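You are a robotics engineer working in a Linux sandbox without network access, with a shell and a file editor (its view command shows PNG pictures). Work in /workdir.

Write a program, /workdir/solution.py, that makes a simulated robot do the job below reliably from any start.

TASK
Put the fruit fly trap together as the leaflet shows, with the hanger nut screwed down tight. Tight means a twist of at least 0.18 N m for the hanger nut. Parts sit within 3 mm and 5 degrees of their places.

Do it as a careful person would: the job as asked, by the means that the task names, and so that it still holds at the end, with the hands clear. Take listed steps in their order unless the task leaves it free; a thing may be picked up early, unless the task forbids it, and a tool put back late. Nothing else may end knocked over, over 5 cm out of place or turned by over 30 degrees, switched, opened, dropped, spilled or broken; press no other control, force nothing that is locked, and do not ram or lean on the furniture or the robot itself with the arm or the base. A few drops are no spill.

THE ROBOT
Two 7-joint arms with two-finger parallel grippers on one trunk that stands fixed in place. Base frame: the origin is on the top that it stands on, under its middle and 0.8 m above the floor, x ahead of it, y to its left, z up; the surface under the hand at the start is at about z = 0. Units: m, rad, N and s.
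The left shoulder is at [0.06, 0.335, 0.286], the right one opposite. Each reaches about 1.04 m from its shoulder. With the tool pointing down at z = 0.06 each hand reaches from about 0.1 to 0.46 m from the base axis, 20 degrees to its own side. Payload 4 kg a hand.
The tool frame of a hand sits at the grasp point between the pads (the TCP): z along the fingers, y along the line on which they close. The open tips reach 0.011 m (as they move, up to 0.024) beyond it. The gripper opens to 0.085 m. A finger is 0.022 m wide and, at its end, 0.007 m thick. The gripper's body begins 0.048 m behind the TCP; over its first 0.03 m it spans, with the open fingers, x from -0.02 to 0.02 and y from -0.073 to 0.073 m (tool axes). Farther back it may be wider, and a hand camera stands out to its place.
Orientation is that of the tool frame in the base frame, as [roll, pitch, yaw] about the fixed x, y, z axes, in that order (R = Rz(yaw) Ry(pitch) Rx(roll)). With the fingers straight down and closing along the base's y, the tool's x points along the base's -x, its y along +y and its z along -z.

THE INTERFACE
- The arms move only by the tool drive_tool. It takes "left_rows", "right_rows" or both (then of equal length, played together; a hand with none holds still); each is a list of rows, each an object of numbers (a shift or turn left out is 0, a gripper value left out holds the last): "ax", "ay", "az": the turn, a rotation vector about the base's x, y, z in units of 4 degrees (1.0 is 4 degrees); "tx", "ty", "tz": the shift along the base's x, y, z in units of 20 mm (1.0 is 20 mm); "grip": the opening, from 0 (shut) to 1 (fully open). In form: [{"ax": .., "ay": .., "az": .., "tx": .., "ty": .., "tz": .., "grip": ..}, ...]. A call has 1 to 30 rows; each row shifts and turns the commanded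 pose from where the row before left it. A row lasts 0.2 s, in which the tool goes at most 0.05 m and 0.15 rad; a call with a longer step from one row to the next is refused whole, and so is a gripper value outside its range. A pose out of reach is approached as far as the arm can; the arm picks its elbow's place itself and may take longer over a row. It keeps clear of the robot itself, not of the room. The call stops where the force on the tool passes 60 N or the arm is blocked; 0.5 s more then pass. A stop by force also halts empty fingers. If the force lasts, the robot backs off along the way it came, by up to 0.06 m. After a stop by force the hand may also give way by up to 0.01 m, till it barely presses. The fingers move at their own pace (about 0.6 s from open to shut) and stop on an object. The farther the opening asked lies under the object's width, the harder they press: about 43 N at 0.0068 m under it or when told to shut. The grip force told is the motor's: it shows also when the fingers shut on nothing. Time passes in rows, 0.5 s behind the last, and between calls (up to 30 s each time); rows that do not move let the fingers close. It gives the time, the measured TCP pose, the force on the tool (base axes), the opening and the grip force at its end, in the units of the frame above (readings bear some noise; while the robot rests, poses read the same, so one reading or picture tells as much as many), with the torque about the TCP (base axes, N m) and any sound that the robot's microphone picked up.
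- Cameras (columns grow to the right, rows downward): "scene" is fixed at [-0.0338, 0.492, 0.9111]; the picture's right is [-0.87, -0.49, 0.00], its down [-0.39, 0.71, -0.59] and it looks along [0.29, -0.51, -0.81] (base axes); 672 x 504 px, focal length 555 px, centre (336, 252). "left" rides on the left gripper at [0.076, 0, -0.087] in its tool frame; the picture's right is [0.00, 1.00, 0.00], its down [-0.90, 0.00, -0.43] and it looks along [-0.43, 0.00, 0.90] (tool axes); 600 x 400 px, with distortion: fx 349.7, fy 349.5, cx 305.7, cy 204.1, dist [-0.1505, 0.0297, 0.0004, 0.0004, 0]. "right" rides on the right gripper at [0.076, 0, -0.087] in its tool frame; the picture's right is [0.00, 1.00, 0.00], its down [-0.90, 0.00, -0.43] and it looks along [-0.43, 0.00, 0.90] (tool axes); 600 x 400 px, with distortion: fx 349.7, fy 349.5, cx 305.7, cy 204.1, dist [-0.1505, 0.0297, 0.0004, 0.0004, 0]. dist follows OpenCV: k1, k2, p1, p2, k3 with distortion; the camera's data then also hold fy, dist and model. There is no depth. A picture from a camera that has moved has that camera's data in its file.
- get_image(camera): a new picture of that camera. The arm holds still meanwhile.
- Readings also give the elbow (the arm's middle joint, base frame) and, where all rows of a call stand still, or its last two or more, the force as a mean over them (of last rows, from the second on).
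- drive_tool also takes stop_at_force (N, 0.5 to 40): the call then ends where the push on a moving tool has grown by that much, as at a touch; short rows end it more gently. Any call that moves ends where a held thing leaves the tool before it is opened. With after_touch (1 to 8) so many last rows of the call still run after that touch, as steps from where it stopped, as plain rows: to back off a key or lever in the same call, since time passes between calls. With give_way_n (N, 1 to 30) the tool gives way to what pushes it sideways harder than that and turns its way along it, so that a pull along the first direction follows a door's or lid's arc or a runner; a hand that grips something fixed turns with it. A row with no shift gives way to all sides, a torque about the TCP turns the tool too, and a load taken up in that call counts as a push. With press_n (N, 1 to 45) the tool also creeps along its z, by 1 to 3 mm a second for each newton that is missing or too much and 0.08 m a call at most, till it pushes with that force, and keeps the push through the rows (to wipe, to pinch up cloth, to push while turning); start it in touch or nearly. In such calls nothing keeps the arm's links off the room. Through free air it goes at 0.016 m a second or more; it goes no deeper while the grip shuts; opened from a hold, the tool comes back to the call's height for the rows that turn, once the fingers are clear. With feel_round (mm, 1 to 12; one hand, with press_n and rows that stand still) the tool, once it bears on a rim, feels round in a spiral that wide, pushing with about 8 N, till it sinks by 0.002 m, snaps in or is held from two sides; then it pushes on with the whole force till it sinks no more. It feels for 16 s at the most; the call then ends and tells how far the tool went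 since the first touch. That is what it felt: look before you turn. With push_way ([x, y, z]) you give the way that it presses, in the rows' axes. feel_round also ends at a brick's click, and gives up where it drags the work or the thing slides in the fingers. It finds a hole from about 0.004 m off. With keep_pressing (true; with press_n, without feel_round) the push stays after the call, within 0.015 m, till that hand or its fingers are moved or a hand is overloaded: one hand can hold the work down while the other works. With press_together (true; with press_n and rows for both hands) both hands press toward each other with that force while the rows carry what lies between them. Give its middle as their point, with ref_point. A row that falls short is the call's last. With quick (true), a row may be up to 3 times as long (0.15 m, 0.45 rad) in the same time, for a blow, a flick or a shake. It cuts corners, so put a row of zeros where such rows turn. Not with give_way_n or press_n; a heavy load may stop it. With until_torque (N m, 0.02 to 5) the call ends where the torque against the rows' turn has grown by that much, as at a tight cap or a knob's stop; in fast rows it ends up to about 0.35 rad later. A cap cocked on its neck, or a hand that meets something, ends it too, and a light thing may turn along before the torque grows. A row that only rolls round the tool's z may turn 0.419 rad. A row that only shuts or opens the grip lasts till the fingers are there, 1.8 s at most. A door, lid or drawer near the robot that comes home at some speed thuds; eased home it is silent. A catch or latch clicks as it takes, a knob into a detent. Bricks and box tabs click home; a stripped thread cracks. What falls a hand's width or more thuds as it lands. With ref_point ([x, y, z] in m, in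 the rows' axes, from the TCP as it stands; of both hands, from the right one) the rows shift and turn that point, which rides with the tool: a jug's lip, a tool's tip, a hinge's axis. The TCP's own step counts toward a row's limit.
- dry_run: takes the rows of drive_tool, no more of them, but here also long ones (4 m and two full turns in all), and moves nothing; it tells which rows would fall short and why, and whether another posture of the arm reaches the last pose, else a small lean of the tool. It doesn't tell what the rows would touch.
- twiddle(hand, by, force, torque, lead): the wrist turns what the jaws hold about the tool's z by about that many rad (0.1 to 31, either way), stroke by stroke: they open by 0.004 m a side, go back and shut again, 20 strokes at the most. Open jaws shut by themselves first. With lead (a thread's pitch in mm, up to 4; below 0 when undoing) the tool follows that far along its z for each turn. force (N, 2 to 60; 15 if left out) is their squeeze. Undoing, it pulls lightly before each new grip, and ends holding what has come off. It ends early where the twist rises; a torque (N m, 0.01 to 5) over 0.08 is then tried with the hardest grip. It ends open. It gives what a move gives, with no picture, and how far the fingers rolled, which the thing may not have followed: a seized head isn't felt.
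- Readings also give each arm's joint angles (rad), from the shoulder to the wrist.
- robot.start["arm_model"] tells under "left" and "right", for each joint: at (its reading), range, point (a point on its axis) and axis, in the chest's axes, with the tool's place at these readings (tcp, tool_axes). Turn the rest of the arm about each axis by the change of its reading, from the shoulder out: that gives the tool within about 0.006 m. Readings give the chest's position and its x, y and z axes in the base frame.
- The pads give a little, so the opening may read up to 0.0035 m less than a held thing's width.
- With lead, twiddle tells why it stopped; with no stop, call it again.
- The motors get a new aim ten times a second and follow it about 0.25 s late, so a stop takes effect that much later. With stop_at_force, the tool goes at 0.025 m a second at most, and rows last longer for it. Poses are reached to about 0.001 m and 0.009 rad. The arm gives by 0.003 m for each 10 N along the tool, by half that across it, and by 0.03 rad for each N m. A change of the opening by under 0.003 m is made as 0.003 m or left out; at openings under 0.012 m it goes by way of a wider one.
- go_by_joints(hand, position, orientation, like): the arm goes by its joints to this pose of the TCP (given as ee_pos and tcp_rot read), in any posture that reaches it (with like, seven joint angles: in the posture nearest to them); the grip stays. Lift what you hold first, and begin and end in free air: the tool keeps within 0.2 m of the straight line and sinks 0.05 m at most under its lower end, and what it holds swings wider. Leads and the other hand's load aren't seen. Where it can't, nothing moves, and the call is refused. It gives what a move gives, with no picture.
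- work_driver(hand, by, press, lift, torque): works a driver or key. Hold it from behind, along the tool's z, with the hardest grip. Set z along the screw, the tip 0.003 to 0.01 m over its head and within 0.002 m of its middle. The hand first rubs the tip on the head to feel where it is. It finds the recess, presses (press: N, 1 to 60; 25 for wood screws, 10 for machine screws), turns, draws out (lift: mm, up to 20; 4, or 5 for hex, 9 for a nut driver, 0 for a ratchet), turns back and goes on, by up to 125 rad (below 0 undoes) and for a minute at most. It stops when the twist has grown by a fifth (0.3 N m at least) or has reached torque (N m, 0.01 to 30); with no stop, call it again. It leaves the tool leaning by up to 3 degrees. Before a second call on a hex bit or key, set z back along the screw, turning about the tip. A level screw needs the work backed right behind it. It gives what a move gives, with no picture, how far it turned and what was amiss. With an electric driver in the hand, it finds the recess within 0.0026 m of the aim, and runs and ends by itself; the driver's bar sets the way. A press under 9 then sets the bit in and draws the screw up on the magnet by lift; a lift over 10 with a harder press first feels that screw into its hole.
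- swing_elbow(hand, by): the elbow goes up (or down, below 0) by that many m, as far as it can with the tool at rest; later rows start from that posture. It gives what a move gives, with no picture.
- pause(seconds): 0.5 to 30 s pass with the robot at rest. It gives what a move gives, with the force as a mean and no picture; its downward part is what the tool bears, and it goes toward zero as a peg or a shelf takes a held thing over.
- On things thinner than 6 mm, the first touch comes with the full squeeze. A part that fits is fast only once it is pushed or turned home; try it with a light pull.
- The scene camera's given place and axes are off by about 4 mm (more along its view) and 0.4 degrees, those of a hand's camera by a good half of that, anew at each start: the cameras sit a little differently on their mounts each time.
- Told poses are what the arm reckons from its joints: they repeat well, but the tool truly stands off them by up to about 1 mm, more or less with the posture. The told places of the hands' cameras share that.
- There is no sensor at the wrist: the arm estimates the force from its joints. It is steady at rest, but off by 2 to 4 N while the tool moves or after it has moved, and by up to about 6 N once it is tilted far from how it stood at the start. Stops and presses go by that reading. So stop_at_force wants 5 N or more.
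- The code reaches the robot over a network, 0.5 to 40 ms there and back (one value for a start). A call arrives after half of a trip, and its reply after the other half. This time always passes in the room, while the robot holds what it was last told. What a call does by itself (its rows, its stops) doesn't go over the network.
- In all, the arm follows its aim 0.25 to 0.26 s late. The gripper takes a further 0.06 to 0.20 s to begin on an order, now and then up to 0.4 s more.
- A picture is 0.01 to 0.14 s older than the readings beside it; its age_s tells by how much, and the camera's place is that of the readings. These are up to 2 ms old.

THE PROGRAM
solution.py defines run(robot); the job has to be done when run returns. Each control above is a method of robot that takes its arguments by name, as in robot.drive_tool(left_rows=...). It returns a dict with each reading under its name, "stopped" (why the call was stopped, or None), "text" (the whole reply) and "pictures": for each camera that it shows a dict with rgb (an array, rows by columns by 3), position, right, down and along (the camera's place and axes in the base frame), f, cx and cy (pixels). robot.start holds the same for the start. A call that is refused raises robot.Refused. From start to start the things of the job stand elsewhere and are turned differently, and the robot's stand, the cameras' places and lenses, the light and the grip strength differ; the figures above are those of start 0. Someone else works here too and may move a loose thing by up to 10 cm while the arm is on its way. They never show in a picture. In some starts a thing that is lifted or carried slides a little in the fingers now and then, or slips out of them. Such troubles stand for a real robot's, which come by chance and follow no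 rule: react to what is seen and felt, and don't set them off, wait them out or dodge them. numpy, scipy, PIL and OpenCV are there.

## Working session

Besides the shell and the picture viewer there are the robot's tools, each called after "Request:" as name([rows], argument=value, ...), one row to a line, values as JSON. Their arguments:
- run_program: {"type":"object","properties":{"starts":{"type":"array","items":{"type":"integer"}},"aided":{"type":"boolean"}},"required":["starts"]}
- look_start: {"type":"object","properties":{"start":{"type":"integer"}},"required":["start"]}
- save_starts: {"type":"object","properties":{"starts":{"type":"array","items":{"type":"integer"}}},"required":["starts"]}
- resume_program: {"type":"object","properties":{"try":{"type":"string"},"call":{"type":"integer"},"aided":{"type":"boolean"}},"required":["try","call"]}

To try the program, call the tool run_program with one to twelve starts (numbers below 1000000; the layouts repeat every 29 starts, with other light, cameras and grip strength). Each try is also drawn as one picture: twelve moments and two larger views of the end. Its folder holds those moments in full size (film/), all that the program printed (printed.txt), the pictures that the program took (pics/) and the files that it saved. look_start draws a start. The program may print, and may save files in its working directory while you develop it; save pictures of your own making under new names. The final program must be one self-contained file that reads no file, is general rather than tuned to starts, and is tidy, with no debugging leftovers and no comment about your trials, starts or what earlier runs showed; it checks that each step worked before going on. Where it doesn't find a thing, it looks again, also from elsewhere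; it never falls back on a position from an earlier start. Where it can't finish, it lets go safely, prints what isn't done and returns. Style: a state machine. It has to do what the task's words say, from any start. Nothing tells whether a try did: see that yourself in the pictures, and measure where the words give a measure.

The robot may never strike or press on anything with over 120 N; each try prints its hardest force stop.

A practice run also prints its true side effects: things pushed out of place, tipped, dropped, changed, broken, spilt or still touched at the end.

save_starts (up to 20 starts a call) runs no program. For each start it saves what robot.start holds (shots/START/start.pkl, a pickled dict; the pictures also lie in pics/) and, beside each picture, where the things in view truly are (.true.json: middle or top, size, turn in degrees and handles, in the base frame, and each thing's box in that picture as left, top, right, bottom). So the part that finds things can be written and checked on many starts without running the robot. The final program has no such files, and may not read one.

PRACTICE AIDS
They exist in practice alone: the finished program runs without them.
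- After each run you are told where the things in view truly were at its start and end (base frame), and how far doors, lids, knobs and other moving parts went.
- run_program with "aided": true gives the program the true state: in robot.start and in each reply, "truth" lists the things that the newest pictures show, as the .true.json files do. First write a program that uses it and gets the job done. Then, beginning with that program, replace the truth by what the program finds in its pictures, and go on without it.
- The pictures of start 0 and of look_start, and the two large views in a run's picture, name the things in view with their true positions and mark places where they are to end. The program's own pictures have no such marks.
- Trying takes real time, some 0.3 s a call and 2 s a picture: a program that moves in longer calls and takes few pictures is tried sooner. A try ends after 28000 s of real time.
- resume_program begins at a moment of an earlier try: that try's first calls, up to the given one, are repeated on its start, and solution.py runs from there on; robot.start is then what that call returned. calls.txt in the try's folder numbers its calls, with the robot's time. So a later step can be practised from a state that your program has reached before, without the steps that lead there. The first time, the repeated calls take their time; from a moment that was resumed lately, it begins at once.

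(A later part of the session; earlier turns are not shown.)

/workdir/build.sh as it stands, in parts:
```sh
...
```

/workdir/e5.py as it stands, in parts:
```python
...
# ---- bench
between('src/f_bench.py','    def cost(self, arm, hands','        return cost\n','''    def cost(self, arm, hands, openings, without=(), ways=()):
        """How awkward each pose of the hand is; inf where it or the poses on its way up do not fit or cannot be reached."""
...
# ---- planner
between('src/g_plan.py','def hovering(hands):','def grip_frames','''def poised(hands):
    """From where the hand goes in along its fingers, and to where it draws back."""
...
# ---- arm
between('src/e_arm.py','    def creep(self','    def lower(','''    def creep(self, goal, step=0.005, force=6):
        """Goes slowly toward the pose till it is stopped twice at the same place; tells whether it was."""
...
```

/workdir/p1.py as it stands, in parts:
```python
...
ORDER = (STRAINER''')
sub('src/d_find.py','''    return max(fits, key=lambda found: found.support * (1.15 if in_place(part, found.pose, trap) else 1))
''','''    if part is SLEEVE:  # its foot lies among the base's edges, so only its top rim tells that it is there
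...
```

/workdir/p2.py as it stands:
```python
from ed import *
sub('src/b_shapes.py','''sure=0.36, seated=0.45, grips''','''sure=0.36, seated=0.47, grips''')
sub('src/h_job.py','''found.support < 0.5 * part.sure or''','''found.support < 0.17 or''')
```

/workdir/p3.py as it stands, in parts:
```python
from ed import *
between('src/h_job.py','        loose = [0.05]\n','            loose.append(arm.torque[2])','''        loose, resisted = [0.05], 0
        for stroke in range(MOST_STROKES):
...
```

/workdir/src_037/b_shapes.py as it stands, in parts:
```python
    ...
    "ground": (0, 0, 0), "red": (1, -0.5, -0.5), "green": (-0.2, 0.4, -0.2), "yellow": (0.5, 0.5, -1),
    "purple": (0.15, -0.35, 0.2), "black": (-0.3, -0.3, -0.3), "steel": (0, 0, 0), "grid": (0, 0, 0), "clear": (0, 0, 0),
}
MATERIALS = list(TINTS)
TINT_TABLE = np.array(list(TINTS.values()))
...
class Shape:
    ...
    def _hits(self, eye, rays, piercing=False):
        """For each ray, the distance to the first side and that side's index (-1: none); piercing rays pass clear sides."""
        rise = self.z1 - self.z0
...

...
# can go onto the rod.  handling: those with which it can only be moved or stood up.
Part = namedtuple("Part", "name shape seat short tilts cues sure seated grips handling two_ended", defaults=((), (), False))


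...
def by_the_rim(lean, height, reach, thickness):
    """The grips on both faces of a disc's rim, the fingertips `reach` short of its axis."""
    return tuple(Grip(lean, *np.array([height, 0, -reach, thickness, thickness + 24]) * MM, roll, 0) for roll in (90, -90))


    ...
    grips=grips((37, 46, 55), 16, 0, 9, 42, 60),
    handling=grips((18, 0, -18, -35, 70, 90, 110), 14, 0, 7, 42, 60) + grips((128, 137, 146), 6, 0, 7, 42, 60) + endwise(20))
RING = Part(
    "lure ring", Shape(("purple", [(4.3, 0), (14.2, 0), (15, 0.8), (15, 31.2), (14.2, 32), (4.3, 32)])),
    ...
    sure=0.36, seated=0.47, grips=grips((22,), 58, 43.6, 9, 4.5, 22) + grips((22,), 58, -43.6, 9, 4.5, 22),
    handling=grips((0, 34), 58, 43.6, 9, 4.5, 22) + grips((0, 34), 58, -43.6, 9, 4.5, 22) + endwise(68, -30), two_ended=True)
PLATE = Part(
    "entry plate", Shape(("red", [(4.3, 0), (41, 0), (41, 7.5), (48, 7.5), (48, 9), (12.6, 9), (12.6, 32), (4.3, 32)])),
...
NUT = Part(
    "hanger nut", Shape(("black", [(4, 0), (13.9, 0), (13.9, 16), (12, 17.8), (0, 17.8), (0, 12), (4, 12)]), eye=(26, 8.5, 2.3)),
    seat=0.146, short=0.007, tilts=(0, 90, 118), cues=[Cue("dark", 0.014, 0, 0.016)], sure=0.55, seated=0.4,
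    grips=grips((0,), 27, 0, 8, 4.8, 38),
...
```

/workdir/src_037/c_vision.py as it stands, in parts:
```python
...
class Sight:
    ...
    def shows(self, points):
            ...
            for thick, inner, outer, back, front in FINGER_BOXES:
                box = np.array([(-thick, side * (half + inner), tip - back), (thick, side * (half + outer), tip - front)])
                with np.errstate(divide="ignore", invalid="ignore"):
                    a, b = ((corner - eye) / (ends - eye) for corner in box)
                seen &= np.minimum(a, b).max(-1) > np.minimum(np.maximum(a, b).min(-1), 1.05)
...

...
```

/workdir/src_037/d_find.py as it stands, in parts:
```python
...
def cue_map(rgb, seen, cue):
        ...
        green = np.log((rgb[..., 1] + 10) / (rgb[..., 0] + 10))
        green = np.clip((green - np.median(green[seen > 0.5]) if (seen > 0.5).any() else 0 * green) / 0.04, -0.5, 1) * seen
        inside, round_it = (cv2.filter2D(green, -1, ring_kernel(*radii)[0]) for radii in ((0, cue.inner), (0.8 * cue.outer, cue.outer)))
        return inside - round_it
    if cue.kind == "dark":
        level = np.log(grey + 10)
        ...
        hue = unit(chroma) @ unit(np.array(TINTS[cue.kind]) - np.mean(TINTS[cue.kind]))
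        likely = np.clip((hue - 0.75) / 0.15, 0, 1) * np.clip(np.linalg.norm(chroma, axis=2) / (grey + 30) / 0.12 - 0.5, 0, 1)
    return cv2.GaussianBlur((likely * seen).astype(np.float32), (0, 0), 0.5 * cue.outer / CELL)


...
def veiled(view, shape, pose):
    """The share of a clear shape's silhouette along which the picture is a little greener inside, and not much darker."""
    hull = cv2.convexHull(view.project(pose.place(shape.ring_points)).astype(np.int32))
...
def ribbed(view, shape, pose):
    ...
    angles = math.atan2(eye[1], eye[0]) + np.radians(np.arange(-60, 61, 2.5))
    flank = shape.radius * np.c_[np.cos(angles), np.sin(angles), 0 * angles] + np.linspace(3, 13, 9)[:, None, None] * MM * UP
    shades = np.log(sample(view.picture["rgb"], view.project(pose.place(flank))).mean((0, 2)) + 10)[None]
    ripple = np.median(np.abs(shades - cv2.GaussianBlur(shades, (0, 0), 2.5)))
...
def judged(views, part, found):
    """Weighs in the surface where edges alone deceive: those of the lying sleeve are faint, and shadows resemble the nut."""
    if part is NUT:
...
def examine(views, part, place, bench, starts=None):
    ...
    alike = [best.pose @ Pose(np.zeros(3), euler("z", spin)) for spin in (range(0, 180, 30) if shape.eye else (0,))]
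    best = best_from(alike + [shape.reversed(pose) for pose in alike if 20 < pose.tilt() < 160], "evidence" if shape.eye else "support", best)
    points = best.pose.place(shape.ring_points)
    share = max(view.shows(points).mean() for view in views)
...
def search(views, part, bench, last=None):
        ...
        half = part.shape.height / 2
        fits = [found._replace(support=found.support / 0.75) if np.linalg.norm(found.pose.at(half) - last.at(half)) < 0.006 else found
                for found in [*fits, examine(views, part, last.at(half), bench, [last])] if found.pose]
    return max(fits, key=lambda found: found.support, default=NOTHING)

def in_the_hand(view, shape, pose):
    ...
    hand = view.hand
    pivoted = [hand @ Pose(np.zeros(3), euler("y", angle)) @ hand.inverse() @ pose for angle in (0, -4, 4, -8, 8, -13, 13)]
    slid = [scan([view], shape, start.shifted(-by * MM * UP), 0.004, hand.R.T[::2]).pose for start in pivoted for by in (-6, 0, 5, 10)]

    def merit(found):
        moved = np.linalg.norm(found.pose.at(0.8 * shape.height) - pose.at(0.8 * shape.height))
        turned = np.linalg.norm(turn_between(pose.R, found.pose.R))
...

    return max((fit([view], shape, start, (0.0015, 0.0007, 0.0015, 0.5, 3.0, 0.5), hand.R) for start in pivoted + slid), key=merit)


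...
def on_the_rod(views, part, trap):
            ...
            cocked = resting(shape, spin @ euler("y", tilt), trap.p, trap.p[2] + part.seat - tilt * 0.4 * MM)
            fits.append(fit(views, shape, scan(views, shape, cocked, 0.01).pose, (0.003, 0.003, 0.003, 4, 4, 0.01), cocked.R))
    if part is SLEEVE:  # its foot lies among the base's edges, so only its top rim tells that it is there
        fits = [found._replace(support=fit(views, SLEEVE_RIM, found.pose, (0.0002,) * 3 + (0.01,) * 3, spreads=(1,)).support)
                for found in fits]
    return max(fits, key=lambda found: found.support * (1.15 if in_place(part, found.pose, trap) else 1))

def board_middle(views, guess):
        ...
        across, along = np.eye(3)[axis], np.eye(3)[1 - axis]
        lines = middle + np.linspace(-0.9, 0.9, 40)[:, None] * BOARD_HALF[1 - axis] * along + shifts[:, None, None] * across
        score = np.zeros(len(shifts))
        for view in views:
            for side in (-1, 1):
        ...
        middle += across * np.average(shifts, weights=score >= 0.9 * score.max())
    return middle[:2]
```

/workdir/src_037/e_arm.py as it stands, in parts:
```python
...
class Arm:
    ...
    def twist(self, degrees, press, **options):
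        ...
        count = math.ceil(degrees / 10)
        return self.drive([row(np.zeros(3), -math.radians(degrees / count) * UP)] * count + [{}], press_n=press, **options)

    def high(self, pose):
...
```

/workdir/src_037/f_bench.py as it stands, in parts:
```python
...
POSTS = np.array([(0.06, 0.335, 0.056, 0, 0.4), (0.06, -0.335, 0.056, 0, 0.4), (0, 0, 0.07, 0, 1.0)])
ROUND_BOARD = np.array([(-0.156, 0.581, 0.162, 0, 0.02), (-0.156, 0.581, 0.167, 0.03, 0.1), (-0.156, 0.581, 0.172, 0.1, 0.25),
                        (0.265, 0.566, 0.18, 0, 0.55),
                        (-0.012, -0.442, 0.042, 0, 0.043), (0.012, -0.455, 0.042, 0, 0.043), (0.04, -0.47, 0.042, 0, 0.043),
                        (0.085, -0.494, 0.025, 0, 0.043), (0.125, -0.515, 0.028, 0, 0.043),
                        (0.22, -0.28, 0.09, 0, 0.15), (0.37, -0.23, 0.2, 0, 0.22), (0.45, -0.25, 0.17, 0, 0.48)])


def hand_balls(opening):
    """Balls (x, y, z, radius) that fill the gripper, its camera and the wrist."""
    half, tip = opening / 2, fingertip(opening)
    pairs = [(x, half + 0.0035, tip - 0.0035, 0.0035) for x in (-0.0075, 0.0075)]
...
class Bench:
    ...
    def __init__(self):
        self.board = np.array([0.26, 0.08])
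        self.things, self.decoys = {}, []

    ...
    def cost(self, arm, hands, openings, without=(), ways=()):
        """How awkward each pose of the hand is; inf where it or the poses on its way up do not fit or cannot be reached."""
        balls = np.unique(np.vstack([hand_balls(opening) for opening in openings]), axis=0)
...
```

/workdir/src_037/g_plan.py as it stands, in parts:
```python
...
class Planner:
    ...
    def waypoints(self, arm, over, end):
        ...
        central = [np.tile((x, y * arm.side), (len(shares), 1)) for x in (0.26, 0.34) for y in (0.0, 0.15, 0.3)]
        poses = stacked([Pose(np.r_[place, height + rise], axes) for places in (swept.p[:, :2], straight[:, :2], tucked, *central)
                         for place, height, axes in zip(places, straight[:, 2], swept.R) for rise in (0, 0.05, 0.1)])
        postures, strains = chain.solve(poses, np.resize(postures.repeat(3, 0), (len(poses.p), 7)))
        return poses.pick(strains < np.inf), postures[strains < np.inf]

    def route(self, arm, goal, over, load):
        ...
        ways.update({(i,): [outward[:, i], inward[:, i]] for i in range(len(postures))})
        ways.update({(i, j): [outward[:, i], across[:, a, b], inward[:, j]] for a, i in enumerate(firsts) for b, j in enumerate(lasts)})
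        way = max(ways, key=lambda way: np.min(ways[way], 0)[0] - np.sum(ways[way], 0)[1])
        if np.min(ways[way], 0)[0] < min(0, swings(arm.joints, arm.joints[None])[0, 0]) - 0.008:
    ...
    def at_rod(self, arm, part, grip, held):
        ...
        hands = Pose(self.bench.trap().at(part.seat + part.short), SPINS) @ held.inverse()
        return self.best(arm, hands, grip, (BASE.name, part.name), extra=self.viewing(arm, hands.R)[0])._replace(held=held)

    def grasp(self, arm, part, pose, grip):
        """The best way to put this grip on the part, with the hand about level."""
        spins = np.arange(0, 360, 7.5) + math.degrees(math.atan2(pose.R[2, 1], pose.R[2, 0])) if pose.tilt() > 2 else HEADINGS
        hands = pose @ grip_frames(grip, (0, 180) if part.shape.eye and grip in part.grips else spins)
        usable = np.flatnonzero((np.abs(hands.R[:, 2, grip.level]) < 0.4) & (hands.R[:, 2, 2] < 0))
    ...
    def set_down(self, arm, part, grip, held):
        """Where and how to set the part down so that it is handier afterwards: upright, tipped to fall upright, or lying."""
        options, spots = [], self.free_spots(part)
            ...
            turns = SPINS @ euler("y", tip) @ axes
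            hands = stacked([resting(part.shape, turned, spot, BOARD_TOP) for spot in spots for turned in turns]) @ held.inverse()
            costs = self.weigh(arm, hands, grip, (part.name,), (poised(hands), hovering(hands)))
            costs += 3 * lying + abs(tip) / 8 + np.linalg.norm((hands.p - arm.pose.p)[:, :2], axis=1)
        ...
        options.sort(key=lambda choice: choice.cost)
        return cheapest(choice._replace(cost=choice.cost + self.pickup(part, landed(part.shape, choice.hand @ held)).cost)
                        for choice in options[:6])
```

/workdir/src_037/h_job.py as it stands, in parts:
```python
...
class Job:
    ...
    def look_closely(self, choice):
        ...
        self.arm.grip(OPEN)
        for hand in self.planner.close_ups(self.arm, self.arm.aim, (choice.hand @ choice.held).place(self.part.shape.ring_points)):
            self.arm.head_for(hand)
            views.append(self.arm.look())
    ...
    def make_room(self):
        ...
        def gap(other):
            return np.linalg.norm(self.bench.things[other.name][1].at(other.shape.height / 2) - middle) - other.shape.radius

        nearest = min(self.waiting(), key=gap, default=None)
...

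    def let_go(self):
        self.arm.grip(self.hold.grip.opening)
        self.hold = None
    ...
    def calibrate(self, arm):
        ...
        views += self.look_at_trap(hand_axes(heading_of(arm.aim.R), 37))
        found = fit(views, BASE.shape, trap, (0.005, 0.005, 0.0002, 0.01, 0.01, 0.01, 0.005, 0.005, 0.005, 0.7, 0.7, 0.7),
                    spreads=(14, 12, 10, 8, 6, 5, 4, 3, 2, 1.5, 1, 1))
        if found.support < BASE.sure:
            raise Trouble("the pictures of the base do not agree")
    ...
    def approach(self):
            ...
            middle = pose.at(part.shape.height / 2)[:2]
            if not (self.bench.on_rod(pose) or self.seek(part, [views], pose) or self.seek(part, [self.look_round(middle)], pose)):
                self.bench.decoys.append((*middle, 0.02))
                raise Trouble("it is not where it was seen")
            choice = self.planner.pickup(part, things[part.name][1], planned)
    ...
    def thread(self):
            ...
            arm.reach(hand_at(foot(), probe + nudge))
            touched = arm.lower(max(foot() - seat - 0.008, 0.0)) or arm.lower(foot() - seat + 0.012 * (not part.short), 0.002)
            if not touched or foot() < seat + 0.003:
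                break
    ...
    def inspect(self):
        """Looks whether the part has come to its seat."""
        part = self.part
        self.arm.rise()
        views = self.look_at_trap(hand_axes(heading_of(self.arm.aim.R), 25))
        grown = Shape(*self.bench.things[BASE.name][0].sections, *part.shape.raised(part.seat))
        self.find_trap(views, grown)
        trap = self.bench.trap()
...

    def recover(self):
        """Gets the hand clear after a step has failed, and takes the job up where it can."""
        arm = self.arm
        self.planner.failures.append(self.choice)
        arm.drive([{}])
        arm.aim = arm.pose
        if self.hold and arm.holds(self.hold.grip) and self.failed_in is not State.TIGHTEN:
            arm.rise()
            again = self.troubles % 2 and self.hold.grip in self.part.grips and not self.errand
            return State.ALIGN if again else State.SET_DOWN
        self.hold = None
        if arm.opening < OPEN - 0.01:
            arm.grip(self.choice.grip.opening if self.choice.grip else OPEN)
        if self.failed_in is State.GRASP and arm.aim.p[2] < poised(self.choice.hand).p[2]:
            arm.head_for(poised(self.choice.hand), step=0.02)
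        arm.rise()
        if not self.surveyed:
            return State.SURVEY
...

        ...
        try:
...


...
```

```bash
cd /workdir; sed -n 1,200p mock.py | head -150
```

```text
"""dev: kinematic stand-in for the robot; tests the state machine's logic. usage: mock.py start [event...]"""
import sys,os,importlib.util,types
from t8 import *
COL={'red':(200,60,55),'green':(70,130,80),'yellow':(210,180,40),'purple':(140,70,160),'black':(50,50,50),'steel':(190,190,190),'grid':(55,55,55),'clear':(0,0,0),'ground':(0,0,0)}
COLS=np.array([COL[m] for m in MATERIALS],float)
def cloud(sh):
    P=[]
    for r0,z0,r1,z1 in zip(sh.r0,sh.z0,sh.r1,sh.z1):
        s=np.linspace(0,1,int(np.hypot(r1-r0,z1-z0)/.001)+2)[:,None]; a=np.linspace(0,2*np.pi,120); r=r0+s*(r1-r0)
        P.append(np.stack([r*np.cos(a),r*np.sin(a),z0+s*(z1-z0)+0*a],-1).reshape(-1,3))
    if sh.eye:
        a,b=np.meshgrid(np.linspace(0,6.28,60),np.linspace(0,6.28,12)); r=.0085+.0023*np.cos(b)
        P.append(np.stack([r*np.cos(a),.0023*np.sin(b),.026+r*np.sin(a)],-1).reshape(-1,3))
    return np.vstack(P)
CL={p.name:cloud(p.shape) for p in ORDER}; BY={p.name:p for p in (BASE,)+ORDER}; TN={'base':'trap base','sleeve':'trap sleeve'}
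class Refused(Exception): pass
class Mock:
    Refused=Refused
    def __init__(s,n,events):
        s.rng=np.random.default_rng(n); s.arms,s.b,_=world(n%29,s.rng); s.start=pickle.load(open(f'shots/{n%29}/start.pkl','rb')); s.events=events
        s.P={k:v[1] for k,v in s.b.things.items()}
        for p,xy in ((NUT,(.03,.35)),(RING,(-.08,-.33)),(HOLDER,(.045,-.343)),(STRAINER,(0,-.25)),(SHIELD,(.01,.263))):
            if p.name not in s.P: s.P[p.name]=resting(p.shape,euler('ZYZ',40,90*(p is NUT),20),s.b.board+xy,.015)
        s.A={a.name:a for a in s.arms}; s.op={h:.085 for h in s.A}; s.held={}; s.t=0; s.on=set(); s.turns=0; s.tz=0; s.count={}
        s.err={h:Pose(s.rng.normal(size=3)*.0022,turn(s.rng.normal(size=3)*.004)) for h in s.A}
        l=s.start['pictures']['left']; s.rays={}
    def reply(s,stopped=None,**k):
        r=dict(t=s.t,stopped=stopped,text='',**k)
        for h,a in s.A.items(): r.update({h+'_ee_pos':a.pose.p.round(4).tolist(),h+'_tcp_rot':Rotation.from_matrix(a.pose.R).as_euler('xyz').tolist(),h+'_joint angles':a.joints.tolist(),h+'_opening':round(s.op[h],4),h+'_contact_force':[0,0,0],h+'_torque':[0,0,round(s.tz+s.rng.normal()*.08,2)]})
        return r
    def fire(s,kind,name):
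        k=f'{kind}:{name.split()[-1]}'; s.count[k]=s.count.get(k,0)+1; return f'{k}:{s.count[k]}' in s.events
    def drop(s,name,tilt=0):
        p=BY[name]; c=s.P[name].p+np.r_[s.rng.normal(size=2)*.01,0]; s.P[name]=resting(p.shape,euler('ZYZ',30,tilt,0),c,s.b.level(c)); print('** dropped',name,c.round(3))
    def free(s,h,pose):
        if h not in s.held: return True
        name,rel=s.held[h]; p=BY[name]; q=pose@rel; B=s.P['base']; e=np.linalg.norm((q.p-B.p)[:2]); z=q.p[2]-B.p[2]; seat=p.seat+(max(.007-s.turns/360*.00125,0) if p is NUT else 0)
        if z>.157: s.on.discard(name)
        elif p is SLEEVE and e<.03:
            if z<(seat if e<.0018 else .0355): return False
            if z<.035: s.on.add(name)
        elif name in s.on: return z>=seat-1e-4
        elif e<.0015: s.on.add(name); print('** threaded',name,'e %.2f'%(e*1e3))
        elif e<p.shape.radius: print('** miss',name,'e %.2f'%(e*1e3)); return False
        return q.place(p.shape.ring_points)[:,2].min()>s.b.level(q.p)-3e-4
    def put(s,h,pose):
        a=s.A[h]; old=a.pose; a.pose=pose
        if h in s.held:
            name,rel=s.held[h]; s.P[name]=pose@rel
            if name==NUT.name and name in s.on: s.turns+=wrapped(heading_of(old.R)-heading_of(pose.R))
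    def drive_tool(s,left_rows=None,right_rows=None,**o):
        h='left' if left_rows else 'right'; rows=left_rows or right_rows; a=s.A[h]; assert 1<=len(rows)<=30; s.t+=.5; s.tz=0
        for r in rows:
            d=np.array([r.get(k,0) for k in ('tx','ty','tz')])*.02; w=np.radians([r.get(k,0)*4 for k in ('ax','ay','az')])
            assert np.linalg.norm(d)<=.0501 and (np.linalg.norm(w)<=.1501 or (abs(unit(w)@a.pose.R[:,2])>.999 and not d.any())),r
            s.t+=max(.2,np.linalg.norm(d)/.025*('stop_at_force' in o)); n=int(np.linalg.norm(d)/.0004)+1 if d[2]<0 else 1
            for i in range(n):
                q=Pose(a.pose.p+d/n,turn(w/n)@a.pose.R)
                if d[2]<0 and not s.free(h,q): return s.reply('stopped: force'+('' if 'stop_at_force' in o else ' 60 N!!'))
                if d[2]>0: s.free(h,q)
                s.put(h,q)
            if w.any(): a.joints=a.chain.solve(stacked([a.pose]),a.joints[None])[0][0]
            if 'press_n' in o:
                while s.free(h,a.pose.shifted(-1e-4*UP)) and h in s.held: s.put(h,a.pose.shifted(-1e-4*UP))
                s.tz=min(max(s.turns-2016,0)*.011,.022*o['press_n'])
                if s.tz>o.get('until_torque',9): return s.reply('stopped: torque')
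            if 'grip' in r: s.grip(h,r['grip']*.085); s.t+=.5
            if h in s.held and d[2]>0:
                name=s.held[h][0]
                if s.fire('slip',name): del s.held[h]; s.op[h]=0; s.drop(name,90*(BY[name] in (NUT,RING))); return s.reply('stopped: left the tool')
                if s.fire('slide',name): s.held[h]=(name,Pose(np.array([.002,0,.003]),euler('y',5))@s.held[h][1]); print('** slid')
        j,st=a.chain.solve(stacked([a.pose]),a.joints[None]); a.joints=j[0]
        if st[0]==np.inf: print('** unreachable by rows',h,a.pose.p.round(3),a.joints.round(2))
        if 'stop_at_force' in o and h not in s.held:
            name=min(CL,key=lambda k:np.linalg.norm(s.P[k].p-a.pose.p))
            if s.fire('late',name): s.shove(name)
        return s.reply()
    def shove(s,name):
        s.b.things={k:(BY[k].shape,v) for k,v in s.P.items()}
        for i in range(999):
            d=np.r_[euler('z',s.rng.uniform(0,360))[:2,0]*s.rng.uniform(.04,.1),0]; c=s.P[name].p+d
            if (abs(c[:2]-s.b.board)<BOARD_HALF-.03).all() and s.b.room(c[None],BY[name].shape.radius,(name,*s.on))>.01: break
        for k in [name]+list(s.on)*(name=='base'): s.P[k]=s.P[k].shifted(d)
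        if name!='base': s.P[name]=resting(BY[name].shape,s.P[name].R,s.P[name].at(BY[name].shape.height/2),.015)
        print('** moved',name,d.round(3))
    def grip(s,h,w):
        a=s.A[h]
        if h in s.held and w>s.op[h]:
            name,_=s.held.pop(h); p=BY[name]; B=s.P['base']
            if name in s.on: s.P[name]=Pose(B.at(p.seat+(max(.007-s.turns/360*.00125,0) if p is NUT else 0)),euler('z',math.degrees(math.atan2(s.P[name].R[1,0],s.P[name].R[0,0]))))
            elif s.P[name].place(p.shape.ring_points)[:,2].min()>.019: s.drop(name)
        elif w<s.op[h]:
            for name,c in CL.items():
                q=(a.pose.inverse()@s.P[name]).place(c); tip=fingertip(.02); q=q[(abs(q[:,0])<.011)&(q[:,2]<tip)&(q[:,2]>tip-.037)&(abs(q[:,1])<s.op[h]/2+.002)]
                if len(q) and np.ptp(q[:,1])>w:
                    w=np.ptp(q[:,1]); rel=(a.pose.inverse()@s.P[name]).shifted(np.array([0,-(q[:,1].min()+q[:,1].max())/2,0])); s.held[h]=(name,rel); s.P[name]=a.pose@rel; break
        s.op[h]=w
    def go_by_joints(s,hand,position,orientation,like):
        a=s.A[hand]; q=Pose(np.array(position),Rotation.from_euler('xyz',orientation).as_matrix()); j,st=a.chain.solve(stacked([q]),np.array([like]))
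        if st[0]==np.inf: raise Refused('out of reach')
        T=a.chain.forward(a.joints+np.linspace(0,1,15)[:,None]*(j[0]-a.joints))[0]; balls=hand_balls(.085); room=s.b.room(T.place(balls[:,:3]),balls[:,3],tuple(CL)).min()
        if room<.005 or T.p[:,2].min()<.245: print('** swing',hand,'room %.3f low %.3f'%(room,T.p[:,2].min()),a.joints.round(1),j[0].round(1))
        s.t+=.5+np.abs(j[0]-a.joints).max()/.35; a.joints=j[0]; s.put(hand,q)
        name=min(s.P,key=lambda k:np.linalg.norm((s.P[k].p-q.p)[:2]) if k not in s.on and k!=s.held.get(hand,[0])[0] else 9)
        if s.fire('move',name): s.shove(name)
        return s.reply()
    def get_image(s,camera):
        a=s.A[camera]; p=dict(s.start['pictures'][camera]); told=a.pose@a.mount; cam=told@s.err[camera]; v=Sight(p,cam,a.pose,.085)
        if camera not in s.rays:
            g=np.stack(np.meshgrid(np.arange(600.),np.arange(400.)),-1).reshape(-1,1,2); K=np.array([[v.focal[0],0,v.centre[0]],[0,v.focal[1],v.centre[1]],[0,0,1]])
            s.rays[camera]=unit(np.c_[cv2.undistortPoints(g,K,v.lens).reshape(-1,2),np.ones(len(g))]).reshape(400,600,3)
        rays=s.rays[camera]@cam.R.T; depth=np.full((400,600),9.); g=cam.p+rays*((.015-cam.p[2])/np.minimum(rays[...,2:],-.01))
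        im=np.where(s.b.level(g)[...,None]>0,np.array([140.,140,130]),np.array([230.,225,215]))
        for name,pose in s.P.items():
            sh=BY[name].shape; w=pose.place(sh.ring_points)
            if (((w-cam.p)@cam.R)[:,2]<.02).any(): continue
            px=v.project(w); lo=np.clip(px.min(0)-3,0,(600,400)).astype(int); hi=np.clip(px.max(0)+3,0,(600,400)).astype(int); box=np.s_[lo[1]:hi[1],lo[0]:hi[0]]
            if (hi-lo).min()<1 or name=='sleeve': continue
            R=rays[box].reshape(-1,3)@pose.R; dd,ii=map(np.concatenate,zip(*[sh._hits((cam.p-pose.p)@pose.R,c,True) for c in np.array_split(R,len(R)//8000+1)])); dd=dd.reshape(depth[box].shape); ii=ii.reshape(dd.shape)
            m=dd<depth[box]; depth[box][m]=dd[m]; im[box][m]=COLS[sh.material[ii[m]]]*(.65+.35*np.abs(np.cos(sh.slope[ii[m]])))[:,None]
        im=im.astype(np.uint8)
        def line(w,col,th):
            px=v.project(w); ok=(np.linalg.norm(w-cam.p,axis=1)<sample(depth.astype(np.float32),px)+.003)&(((w-cam.p)@cam.R)[:,2]>.3*np.linalg.norm(w-cam.p,axis=1))
            for i in np.flatnonzero(ok[1:]&ok[:-1]): cv2.line(im,*(tuple((q*16).astype(int).tolist()) for q in px[i:i+2]),col,th,cv2.LINE_AA,4)
        t=np.linspace(0,6.29,90)
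        for z in (0,.068):
            w=s.P['sleeve'].place(np.c_[.0431*np.cos(t),.0431*np.sin(t),z+0*t]); line(w,(185,190,185),max(int(.0026*350/np.linalg.norm(w.mean(0)-cam.p)-.5),1))
        w=s.P[NUT.name].place(np.c_[.0085*np.cos(t),0*t,.026+.0085*np.sin(t)]); line(w,(30,30,30),max(int(.0046*350/np.linalg.norm(w.mean(0)-cam.p)-.5),1))
        p.update(rgb=np.clip(cv2.GaussianBlur(im,(0,0),.8)+s.rng.normal(size=im.shape)*2,0,255).astype(np.uint8),position=told.p,right=told.R[:,0],down=told.R[:,1],along=told.R[:,2])
        return s.reply(pictures={camera:p},truth=[dict(name=TN.get(k,k),centre=q.at(BY[k].shape.height/2),tilt=round(q.tilt())) for k,q in s.P.items()])
if __name__=='__main__':
    n=int(sys.argv[1]); m=Mock(n,sys.argv[2:]); spec=importlib.util.spec_from_file_location('sol','/workdir/solution.py'); os.makedirs(f'mk/{n}',exist_ok=True); os.chdir(f'mk/{n}')
    sol=importlib.util.module_from_spec(spec); spec.loader.exec_module(sol); sol.run(m); print(n,'t %.0f'%m.t,'on',len(m.on),'turns %.0f'%m.turns,'pics',sol._D['pic'],'calls',sol._D['n'],'cpu %.0f'%time.process_time())
```

```bash
cd /workdir; cat > e90.py <<'EOF'
from ed import *
B='src/b_shapes.py'
sub(B,'''    "purple": (0.15, -0.35, 0.2), "black": (-0.3, -0.3, -0.3), "steel": (0, 0, 0), "grid": (0, 0, 0), "clear": (0, 0, 0),
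''','''    "purple": (0.15, -0.35, 0.2), "black": (-0.3, -0.3, -0.3),
    "steel": (0, 0, 0), "grid": (0, 0, 0), "clear": (0, 0, 0),
''')
sub(B,'''"""For each ray, the distance to the first side and that side's index (-1: none); piercing rays pass clear sides."""''',
 '''"""Each ray's distance to the first side, and that side's index (-1: none); piercing rays pass clear sides."""''')
sub(B,'''grips handling two_ended", defaults=((), (), False))''','''grips handling two_ended",
                  defaults=((), (), False))''')
sub(B,'''    return tuple(Grip(lean, *np.array([height, 0, -reach, thickness, thickness + 24]) * MM, roll, 0) for roll in (90, -90))
''','''    sizes = np.array([height, 0, -reach, thickness, thickness + 24]) * MM
    return tuple(Grip(lean, *sizes, roll, 0) for roll in (90, -90))
''')
sub(B,'''    handling=grips((18, 0, -18, -35, 70, 90, 110), 14, 0, 7, 42, 60) + grips((128, 137, 146), 6, 0, 7, 42, 60) + endwise(20))
''','''    handling=(grips((18, 0, -18, -35, 70, 90, 110), 14, 0, 7, 42, 60) + grips((128, 137, 146), 6, 0, 7, 42, 60)
              + endwise(20)))
''')
sub(B,''' + endwise(68, -30), two_ended=True)''',''' + endwise(68, -30),
    two_ended=True)''')
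sub(B,''' (0, 12), (4, 12)]), eye=(26, 8.5, 2.3)),''',''' (0, 12), (4, 12)]),
                        eye=(26, 8.5, 2.3)),''')
C='src/c_vision.py'
sub(C,'''                box = np.array([(-thick, side * (half + inner), tip - back), (thick, side * (half + outer), tip - front)])
''','''                box = np.array([(-thick, side * (half + inner), tip - back),
                                (thick, side * (half + outer), tip - front)])
''')
D='src/d_find.py'
between(D,'''        green = np.clip((green - np.median''','''    if cue.kind == "dark":''','''        green = green - np.median(green[seen > 0.5]) if (seen > 0.5).any() else 0 * green
        green = np.clip(green / 0.04, -0.5, 1) * seen
        inside, round_it = ring_kernel(0, cue.inner)[0], ring_kernel(0.8 * cue.outer, cue.outer)[0]
        return cv2.filter2D(green, -1, inside) - cv2.filter2D(green, -1, round_it)
''')
sub(D,'''        likely = np.clip((hue - 0.75) / 0.15, 0, 1) * np.clip(np.linalg.norm(chroma, axis=2) / (grey + 30) / 0.12 - 0.5, 0, 1)
''','''        saturation = np.linalg.norm(chroma, axis=2) / (grey + 30)
        likely = np.clip((hue - 0.75) / 0.15, 0, 1) * np.clip(saturation / 0.12 - 0.5, 0, 1)
''')
sub(D,'''"""The share of a clear shape's silhouette along which the picture is a little greener inside, and not much darker."""''',
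 '''"""The share of a clear shape's silhouette along which the inside is a little greener, and not much darker."""''')
sub(D,'''    flank = shape.radius * np.c_[np.cos(angles), np.sin(angles), 0 * angles] + np.linspace(3, 13, 9)[:, None, None] * MM * UP
''','''    arc = shape.radius * np.c_[np.cos(angles), np.sin(angles), 0 * angles]
    flank = arc + np.linspace(3, 13, 9)[:, None, None] * MM * UP
''')
sub(D,'''"""Weighs in the surface where edges alone deceive: those of the lying sleeve are faint, and shadows resemble the nut."""''',
 '''"""Weighs in the surface where edges deceive: the lying sleeve's are faint, and shadows resemble the nut."""''')
sub(D,'''    best = best_from(alike + [shape.reversed(pose) for pose in alike if 20 < pose.tilt() < 160], "evidence" if shape.eye else "support", best)
''','''    alike += [shape.reversed(pose) for pose in alike if 20 < pose.tilt() < 160]
    best = best_from(alike, "evidence" if shape.eye else "support", best)
''')
between(D,'''        fits = [found._replace(support=found.support / 0.75) if''','''    return max(fits, key=lambda found: found.support, default=NOTHING)''','''        fits.append(examine(views, part, last.at(half), bench, [last]))
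        for index, found in enumerate(fits):
            if found.pose and np.linalg.norm(found.pose.at(half) - last.at(half)) < 0.006:
                fits[index] = found._replace(support=found.support / 0.75)
''')
between(D,'''    pivoted = [hand @ Pose''','''
    def merit(found):''','''    pivoted = [hand @ Pose(np.zeros(3), euler("y", angle)) @ hand.inverse() @ pose
               for angle in (0, -4, 4, -8, 8, -13, 13)]
    slid = [scan([view], shape, start.shifted(-by * MM * UP), 0.004, hand.R.T[::2]).pose
            for start in pivoted for by in (-6, 0, 5, 10)]
''')
sub(D,'''    return max((fit([view], shape, start, (0.0015, 0.0007, 0.0015, 0.5, 3.0, 0.5), hand.R) for start in pivoted + slid), key=merit)
''','''    slack = (0.0015, 0.0007, 0.0015, 0.5, 3.0, 0.5)
    return max((fit([view], shape, start, slack, hand.R) for start in pivoted + slid), key=merit)
''')
sub(D,'''            fits.append(fit(views, shape, scan(views, shape, cocked, 0.01).pose, (0.003, 0.003, 0.003, 4, 4, 0.01), cocked.R))
''','''            cocked = scan(views, shape, cocked, 0.01).pose
            fits.append(fit(views, shape, cocked, (0.003, 0.003, 0.003, 4, 4, 0.01), cocked.R))
''')
sub(D,'''        fits = [found._replace(support=fit(views, SLEEVE_RIM, found.pose, (0.0002,) * 3 + (0.01,) * 3, spreads=(1,)).support)
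                for found in fits]
''','''        fixed = (0.0002, 0.0002, 0.0002, 0.01, 0.01, 0.01)
        fits = [found._replace(support=fit(views, SLEEVE_RIM, found.pose, fixed, spreads=(1,)).support)
                for found in fits]
''')
sub(D,'''        lines = middle + np.linspace(-0.9, 0.9, 40)[:, None] * BOARD_HALF[1 - axis] * along + shifts[:, None, None] * across
''','''        lines = middle + np.linspace(-0.9, 0.9, 40)[:, None] * BOARD_HALF[1 - axis] * along
        lines = lines + shifts[:, None, None] * across
''')
sub(D,'''    return middle[:2]



''','''    return middle[:2]


''')
E='src/e_arm.py'
sub(E,'''        return self.drive([row(np.zeros(3), -math.radians(degrees / count) * UP)] * count + [{}], press_n=press, **options)
''','''        rows = [row(np.zeros(3), -math.radians(degrees / count) * UP)] * count
        return self.drive(rows + [{}], press_n=press, **options)
''')
F='src/f_bench.py'
between(F,'''ROUND_BOARD = np.array(''','''

def hand_balls''','''ROUND_BOARD = np.array([
    (-0.156, 0.581, 0.162, 0, 0.02), (-0.156, 0.581, 0.167, 0.03, 0.1), (-0.156, 0.581, 0.172, 0.1, 0.25),
    (0.265, 0.566, 0.18, 0, 0.55),
    (-0.012, -0.442, 0.042, 0, 0.043), (0.012, -0.455, 0.042, 0, 0.043), (0.04, -0.47, 0.042, 0, 0.043),
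    (0.085, -0.494, 0.025, 0, 0.043), (0.125, -0.515, 0.028, 0, 0.043),
    (0.22, -0.28, 0.09, 0, 0.15), (0.37, -0.23, 0.2, 0, 0.22), (0.45, -0.25, 0.17, 0, 0.48)])
''')
sub(F,'''"""How awkward each pose of the hand is; inf where it or the poses on its way up do not fit or cannot be reached."""''',
 '''"""How awkward each pose of the hand is; inf where it or its way up does not fit or cannot be reached."""''')
sub(F,'''        self.board = np.array([0.26, 0.08])
''','''        self.board = np.array([0.26, 0.08])  # ahead of the robot: only where to look first, till it is measured
''')
G='src/g_plan.py'
sub(G,'''        poses = stacked([Pose(np.r_[place, height + rise], axes) for places in (swept.p[:, :2], straight[:, :2], tucked, *central)
                         for place, height, axes in zip(places, straight[:, 2], swept.R) for rise in (0, 0.05, 0.1)])
''','''        poses = stacked([Pose(np.r_[place, height + rise], axes)
                         for places in (swept.p[:, :2], straight[:, :2], tucked, *central)
                         for place, height, axes in zip(places, straight[:, 2], swept.R) for rise in (0, 0.05, 0.1)])
''')
sub(G,'''inward[:, j]] for a, i in enumerate(firsts) for b, j in enumerate(lasts)})''','''inward[:, j]]
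                     for a, i in enumerate(firsts) for b, j in enumerate(lasts)})''')
sub(G,'''        return self.best(arm, hands, grip, (BASE.name, part.name), extra=self.viewing(arm, hands.R)[0])._replace(held=held)
''','''        choice = self.best(arm, hands, grip, (BASE.name, part.name), extra=self.viewing(arm, hands.R)[0])
        return choice._replace(held=held)
''')
sub(G,'''        spins = np.arange(0, 360, 7.5) + math.degrees(math.atan2(pose.R[2, 1], pose.R[2, 0])) if pose.tilt() > 2 else HEADINGS
''','''        uphill = math.degrees(math.atan2(pose.R[2, 1], pose.R[2, 0]))
        spins = np.arange(0, 360, 7.5) + uphill if pose.tilt() > 2 else HEADINGS
''')
sub(G,'''"""Where and how to set the part down so that it is handier afterwards: upright, tipped to fall upright, or lying."""''',
 '''"""Where to set the part down so that it is handier afterwards: upright, tipped to fall upright, or lying."""''')
sub(G,'''            hands = stacked([resting(part.shape, turned, spot, BOARD_TOP) for spot in spots for turned in turns]) @ held.inverse()
''','''            poses = stacked([resting(part.shape, turned, spot, BOARD_TOP) for spot in spots for turned in turns])
            hands = poses @ held.inverse()
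''')
sub(G,'''        return cheapest(choice._replace(cost=choice.cost + self.pickup(part, landed(part.shape, choice.hand @ held)).cost)
                        for choice in options[:6])
''','''        onward = [self.pickup(part, landed(part.shape, choice.hand @ held)).cost for choice in options[:6]]
        return cheapest(choice._replace(cost=choice.cost + cost) for choice, cost in zip(options, onward))
''')
H='src/h_job.py'
sub(H,'''        for hand in self.planner.close_ups(self.arm, self.arm.aim, (choice.hand @ choice.held).place(self.part.shape.ring_points)):
''','''        points = (choice.hand @ choice.held).place(self.part.shape.ring_points)
        for hand in self.planner.close_ups(self.arm, self.arm.aim, points):
''')
sub(H,'''            return np.linalg.norm(self.bench.things[other.name][1].at(other.shape.height / 2) - middle) - other.shape.radius
''','''            place = self.bench.things[other.name][1].at(other.shape.height / 2)
            return np.linalg.norm(place - middle) - other.shape.radius
''')
sub(H,'''        found = fit(views, BASE.shape, trap, (0.005, 0.005, 0.0002, 0.01, 0.01, 0.01, 0.005, 0.005, 0.005, 0.7, 0.7, 0.7),
                    spreads=(14, 12, 10, 8, 6, 5, 4, 3, 2, 1.5, 1, 1))
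''','''        slack = [(0.005, 0.005, 0.0002, 0.01, 0.01, 0.01), (0.005, 0.005, 0.005, 0.7, 0.7, 0.7)]
        found = fit(views, BASE.shape, trap, slack, spreads=(14, 12, 10, 8, 6, 5, 4, 3, 2, 1.5, 1, 1))
''')
sub(H,'''            if not (self.bench.on_rod(pose) or self.seek(part, [views], pose) or self.seek(part, [self.look_round(middle)], pose)):
''','''            if not (self.bench.on_rod(pose) or self.seek(part, [views], pose)
                    or self.seek(part, [self.look_round(middle)], pose)):
''')
sub(H,'''            touched = arm.lower(max(foot() - seat - 0.008, 0.0)) or arm.lower(foot() - seat + 0.012 * (not part.short), 0.002)
''','''            touched = (arm.lower(max(foot() - seat - 0.008, 0.0))
                       or arm.lower(foot() - seat + 0.012 * (not part.short), step=0.002))
''')
sub(H,'''        part = self.part
        self.arm.rise()
        views = self.look_at_trap(hand_axes(heading_of(self.arm.aim.R), 25))
''','''        part = self.part
        self.bench.things.pop(part.name, None)
        self.arm.rise()
        views = self.look_at_trap(hand_axes(heading_of(self.arm.aim.R), 25))
''')
between(H,'''    def recover(self):''','''def run(robot):''','''    def recover(self):
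        """Gets the hand clear after a step has failed, and takes the job up where it can."""
        arm, failed_in = self.arm, self.failed_in
        self.planner.failures.append(self.choice)
        arm.drive([{}])
        arm.aim = arm.pose
        if self.carrying():
            arm.rise()
            again = self.troubles % 2 and self.hold.grip in self.part.grips and not self.errand
            return State.ALIGN if again else State.SET_DOWN
        self.hold = None
        if arm.opening < OPEN - 0.01:
            arm.grip(self.choice.grip.opening if self.choice.grip else OPEN)
        if failed_in is State.GRASP and arm.aim.p[2] < poised(self.choice.hand).p[2]:
            arm.head_for(poised(self.choice.hand), step=0.02)
        arm.rise()
        if not self.surveyed:
            return State.SURVEY
        if self.errand and failed_in in (State.LOCATE, State.APPROACH):
            self.errand = None
            return State.APPROACH
        if failed_in is State.GRASP and self.bench.on_rod(self.choice.hand @ self.choice.held):
            return State.INSPECT if self.troubles < 4 else State.LOCATE
        if failed_in in (State.LOCATE, State.THREAD, State.TIGHTEN):
            return State.INSPECT
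        return State.APPROACH if failed_in in (State.GRASP, State.INSPECT) else State.LOCATE

    # ---- the end

    def put_down(self):
        """Lets go of what is held: on a free spot if it is being carried, else where something bears it."""
        try:
            if self.carrying():
                self.set_down()
        except (Trouble, self.robot.Refused):
            if self.carrying():
                self.arm.slide(self.arm.aim.shifted(-self.arm.aim.p[2] * UP), step=0.005, stop_at_force=6)
        if self.hold:
            self.let_go()

    def finish(self):
        """Puts down what is still held, takes the hand away, and says what is not done."""
        try:
            self.put_down()
            self.travel(self.arm, self.arm.parking)
        except Exception as trouble:
            print(f"The hand stays where it is: {trouble}")
        missing = ", ".join(part.name for part in self.todo)
        print(f"Not done: {missing}." if missing else "The trap is together and the hanger nut is tight.")


''')
sub(H,'''    def let_go(self):
''','''    def carrying(self):
        """Whether the fingers hold a part that is free to be lifted: a nut on its thread is not."""
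        return self.hold and self.arm.holds(self.hold.grip) and self.failed_in is not State.TIGHTEN

    def let_go(self):
''')
EOF
python e90.py && sh build.sh && awk 'length>120 {print FILENAME":"FNR": "length}' trap.py; python -c "import trap"; wc -l trap.py; grep -n -B3 -A1 '^# -----' trap.py | head -70
```

```text
1724 trap.py
21-SPINS = Rotation.from_euler("z", HEADINGS[:, None], degrees=True).as_matrix()
22-
23-
24:# ---------------------------------------------------------------- geometry
25-
--
91-    return math.sqrt(0.0572 ** 2 - (0.0371 - (OPEN - max(opening, 0.011)) / 2) ** 2) - 0.0326
92-
93-
94:# ---------------------------------------------------------------- the parts
95-
--
287-DISCS = (STRAINER, PLATE, SHIELD)
288-
289-
290:# ---------------------------------------------------------------- seeing
291-
--
447-    return Fit(best, np.average(backed, weights=worth), worth @ (backed - 0.3), *mount)
448-
449-
450:# ---------------------------------------------------------------- finding
451-
--
705-    return middle[:2]
706-
707-
708:# ---------------------------------------------------------------- the arms
709-
--
903-    return dict(zip(("tx", "ty", "tz", "ax", "ay", "az"), values.tolist()))
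904-
905-
906:# ---------------------------------------------------------------- the work place
907-
--
1026-        return cost
1027-
1028-
1029:# ---------------------------------------------------------------- choosing poses
1030-
--
1228-        return cheapest(choice._replace(cost=choice.cost + cost) for choice, cost in zip(options, onward))
1229-
1230-
1231:# ---------------------------------------------------------------- the job
1232-
```

```bash
cd /workdir; export OMP_NUM_THREADS=1; (timeout 560 python -u mock.py 3 slip:plate:2 > mk3.txt 2>&1 &) ; timeout 560 python -u mock.py 10 late:ring:1 > mk10.txt 2>&1; sleep 20; tail -n 30 mk3.txt mk10.txt; grep -c BUG mk/3/log.txt mk/10/log.txt
```

```text
==> mk3.txt <==
** threaded strainer disc e 0.13
strainer disc: in place
** threaded lure holder e 0.09
lure holder: in place
** threaded lure ring e 0.10
lure ring: in place
sleeve: in place
** dropped entry plate [ 0.246 -0.088  0.048]
entry plate, grasp: the right arm was stopped: stopped: left the tool
** swing right room 0.091 low 0.245 [-0.5  0.2 -0.8  2.1 -0.6  1.2  2.1] [ 1.   0.1  0.   1.9 -0.   1.1  1.1]
** threaded entry plate e 0.07
entry plate: in place
** threaded rain shield e 0.05
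rain shield: in place
** swing right room 0.071 low 0.240 [-0.8  0.5 -0.8  2.3 -0.6  1.2  2.5] [-1.4 -0.1  0.   1.7  0.   1.5  1.4]
** miss hanger nut e 7.79
** miss hanger nut e 7.79
** threaded hanger nut e 0.22
hanger nut: in place
The trap is together and the hanger nut is tight.
3 t 770 on 7 turns 2065 pics 78 calls 432 cpu 112

==> mk10.txt <==
** threaded strainer disc e 0.08
strainer disc: in place
** swing right room 0.086 low 0.223 [ 0.6  0.1 -0.1  2.  -0.5  1.1  1.8] [ 1.5  0.4  0.7  1.8  0.2  1.5 -2.3]
** threaded lure holder e 0.16
lure holder: in place
** moved lure ring [0.051 0.067 0.   ]
** swing right room 0.093 low 0.241 [ 0.4  0.4 -0.2  1.7 -0.2  1.6  1.2] [ 1.6  0.6  0.7  1.5  0.   1.7 -2.5]
** threaded lure ring e 0.08
lure ring: in place
sleeve: in place
** threaded entry plate e 0.11
entry plate: in place
** threaded rain shield e 0.08
rain shield: in place
** swing left room 0.044 low 0.234 [ 1.9  0.7  0.2  1.5  0.8  1.4 -2.1] [ 1.3  0.6  0.1  1.2 -0.1  1.4 -1.9]
** miss hanger nut e 8.10
** miss hanger nut e 8.10
** threaded hanger nut e 0.11
hanger nut: in place
The trap is together and the hanger nut is tight.
10 t 783 on 7 turns 2067 pics 76 calls 420 cpu 113
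mk/3/log.txt:0
mk/10/log.txt:0
```

```bash
cd /workdir; sh build.sh; cp trap.py solution.py; cp -r src src_038; cp trap.py trap_038.py; md5sum solution.py
```

```text
c70bd8c92563821106b5008d6cb2872d  solution.py
```

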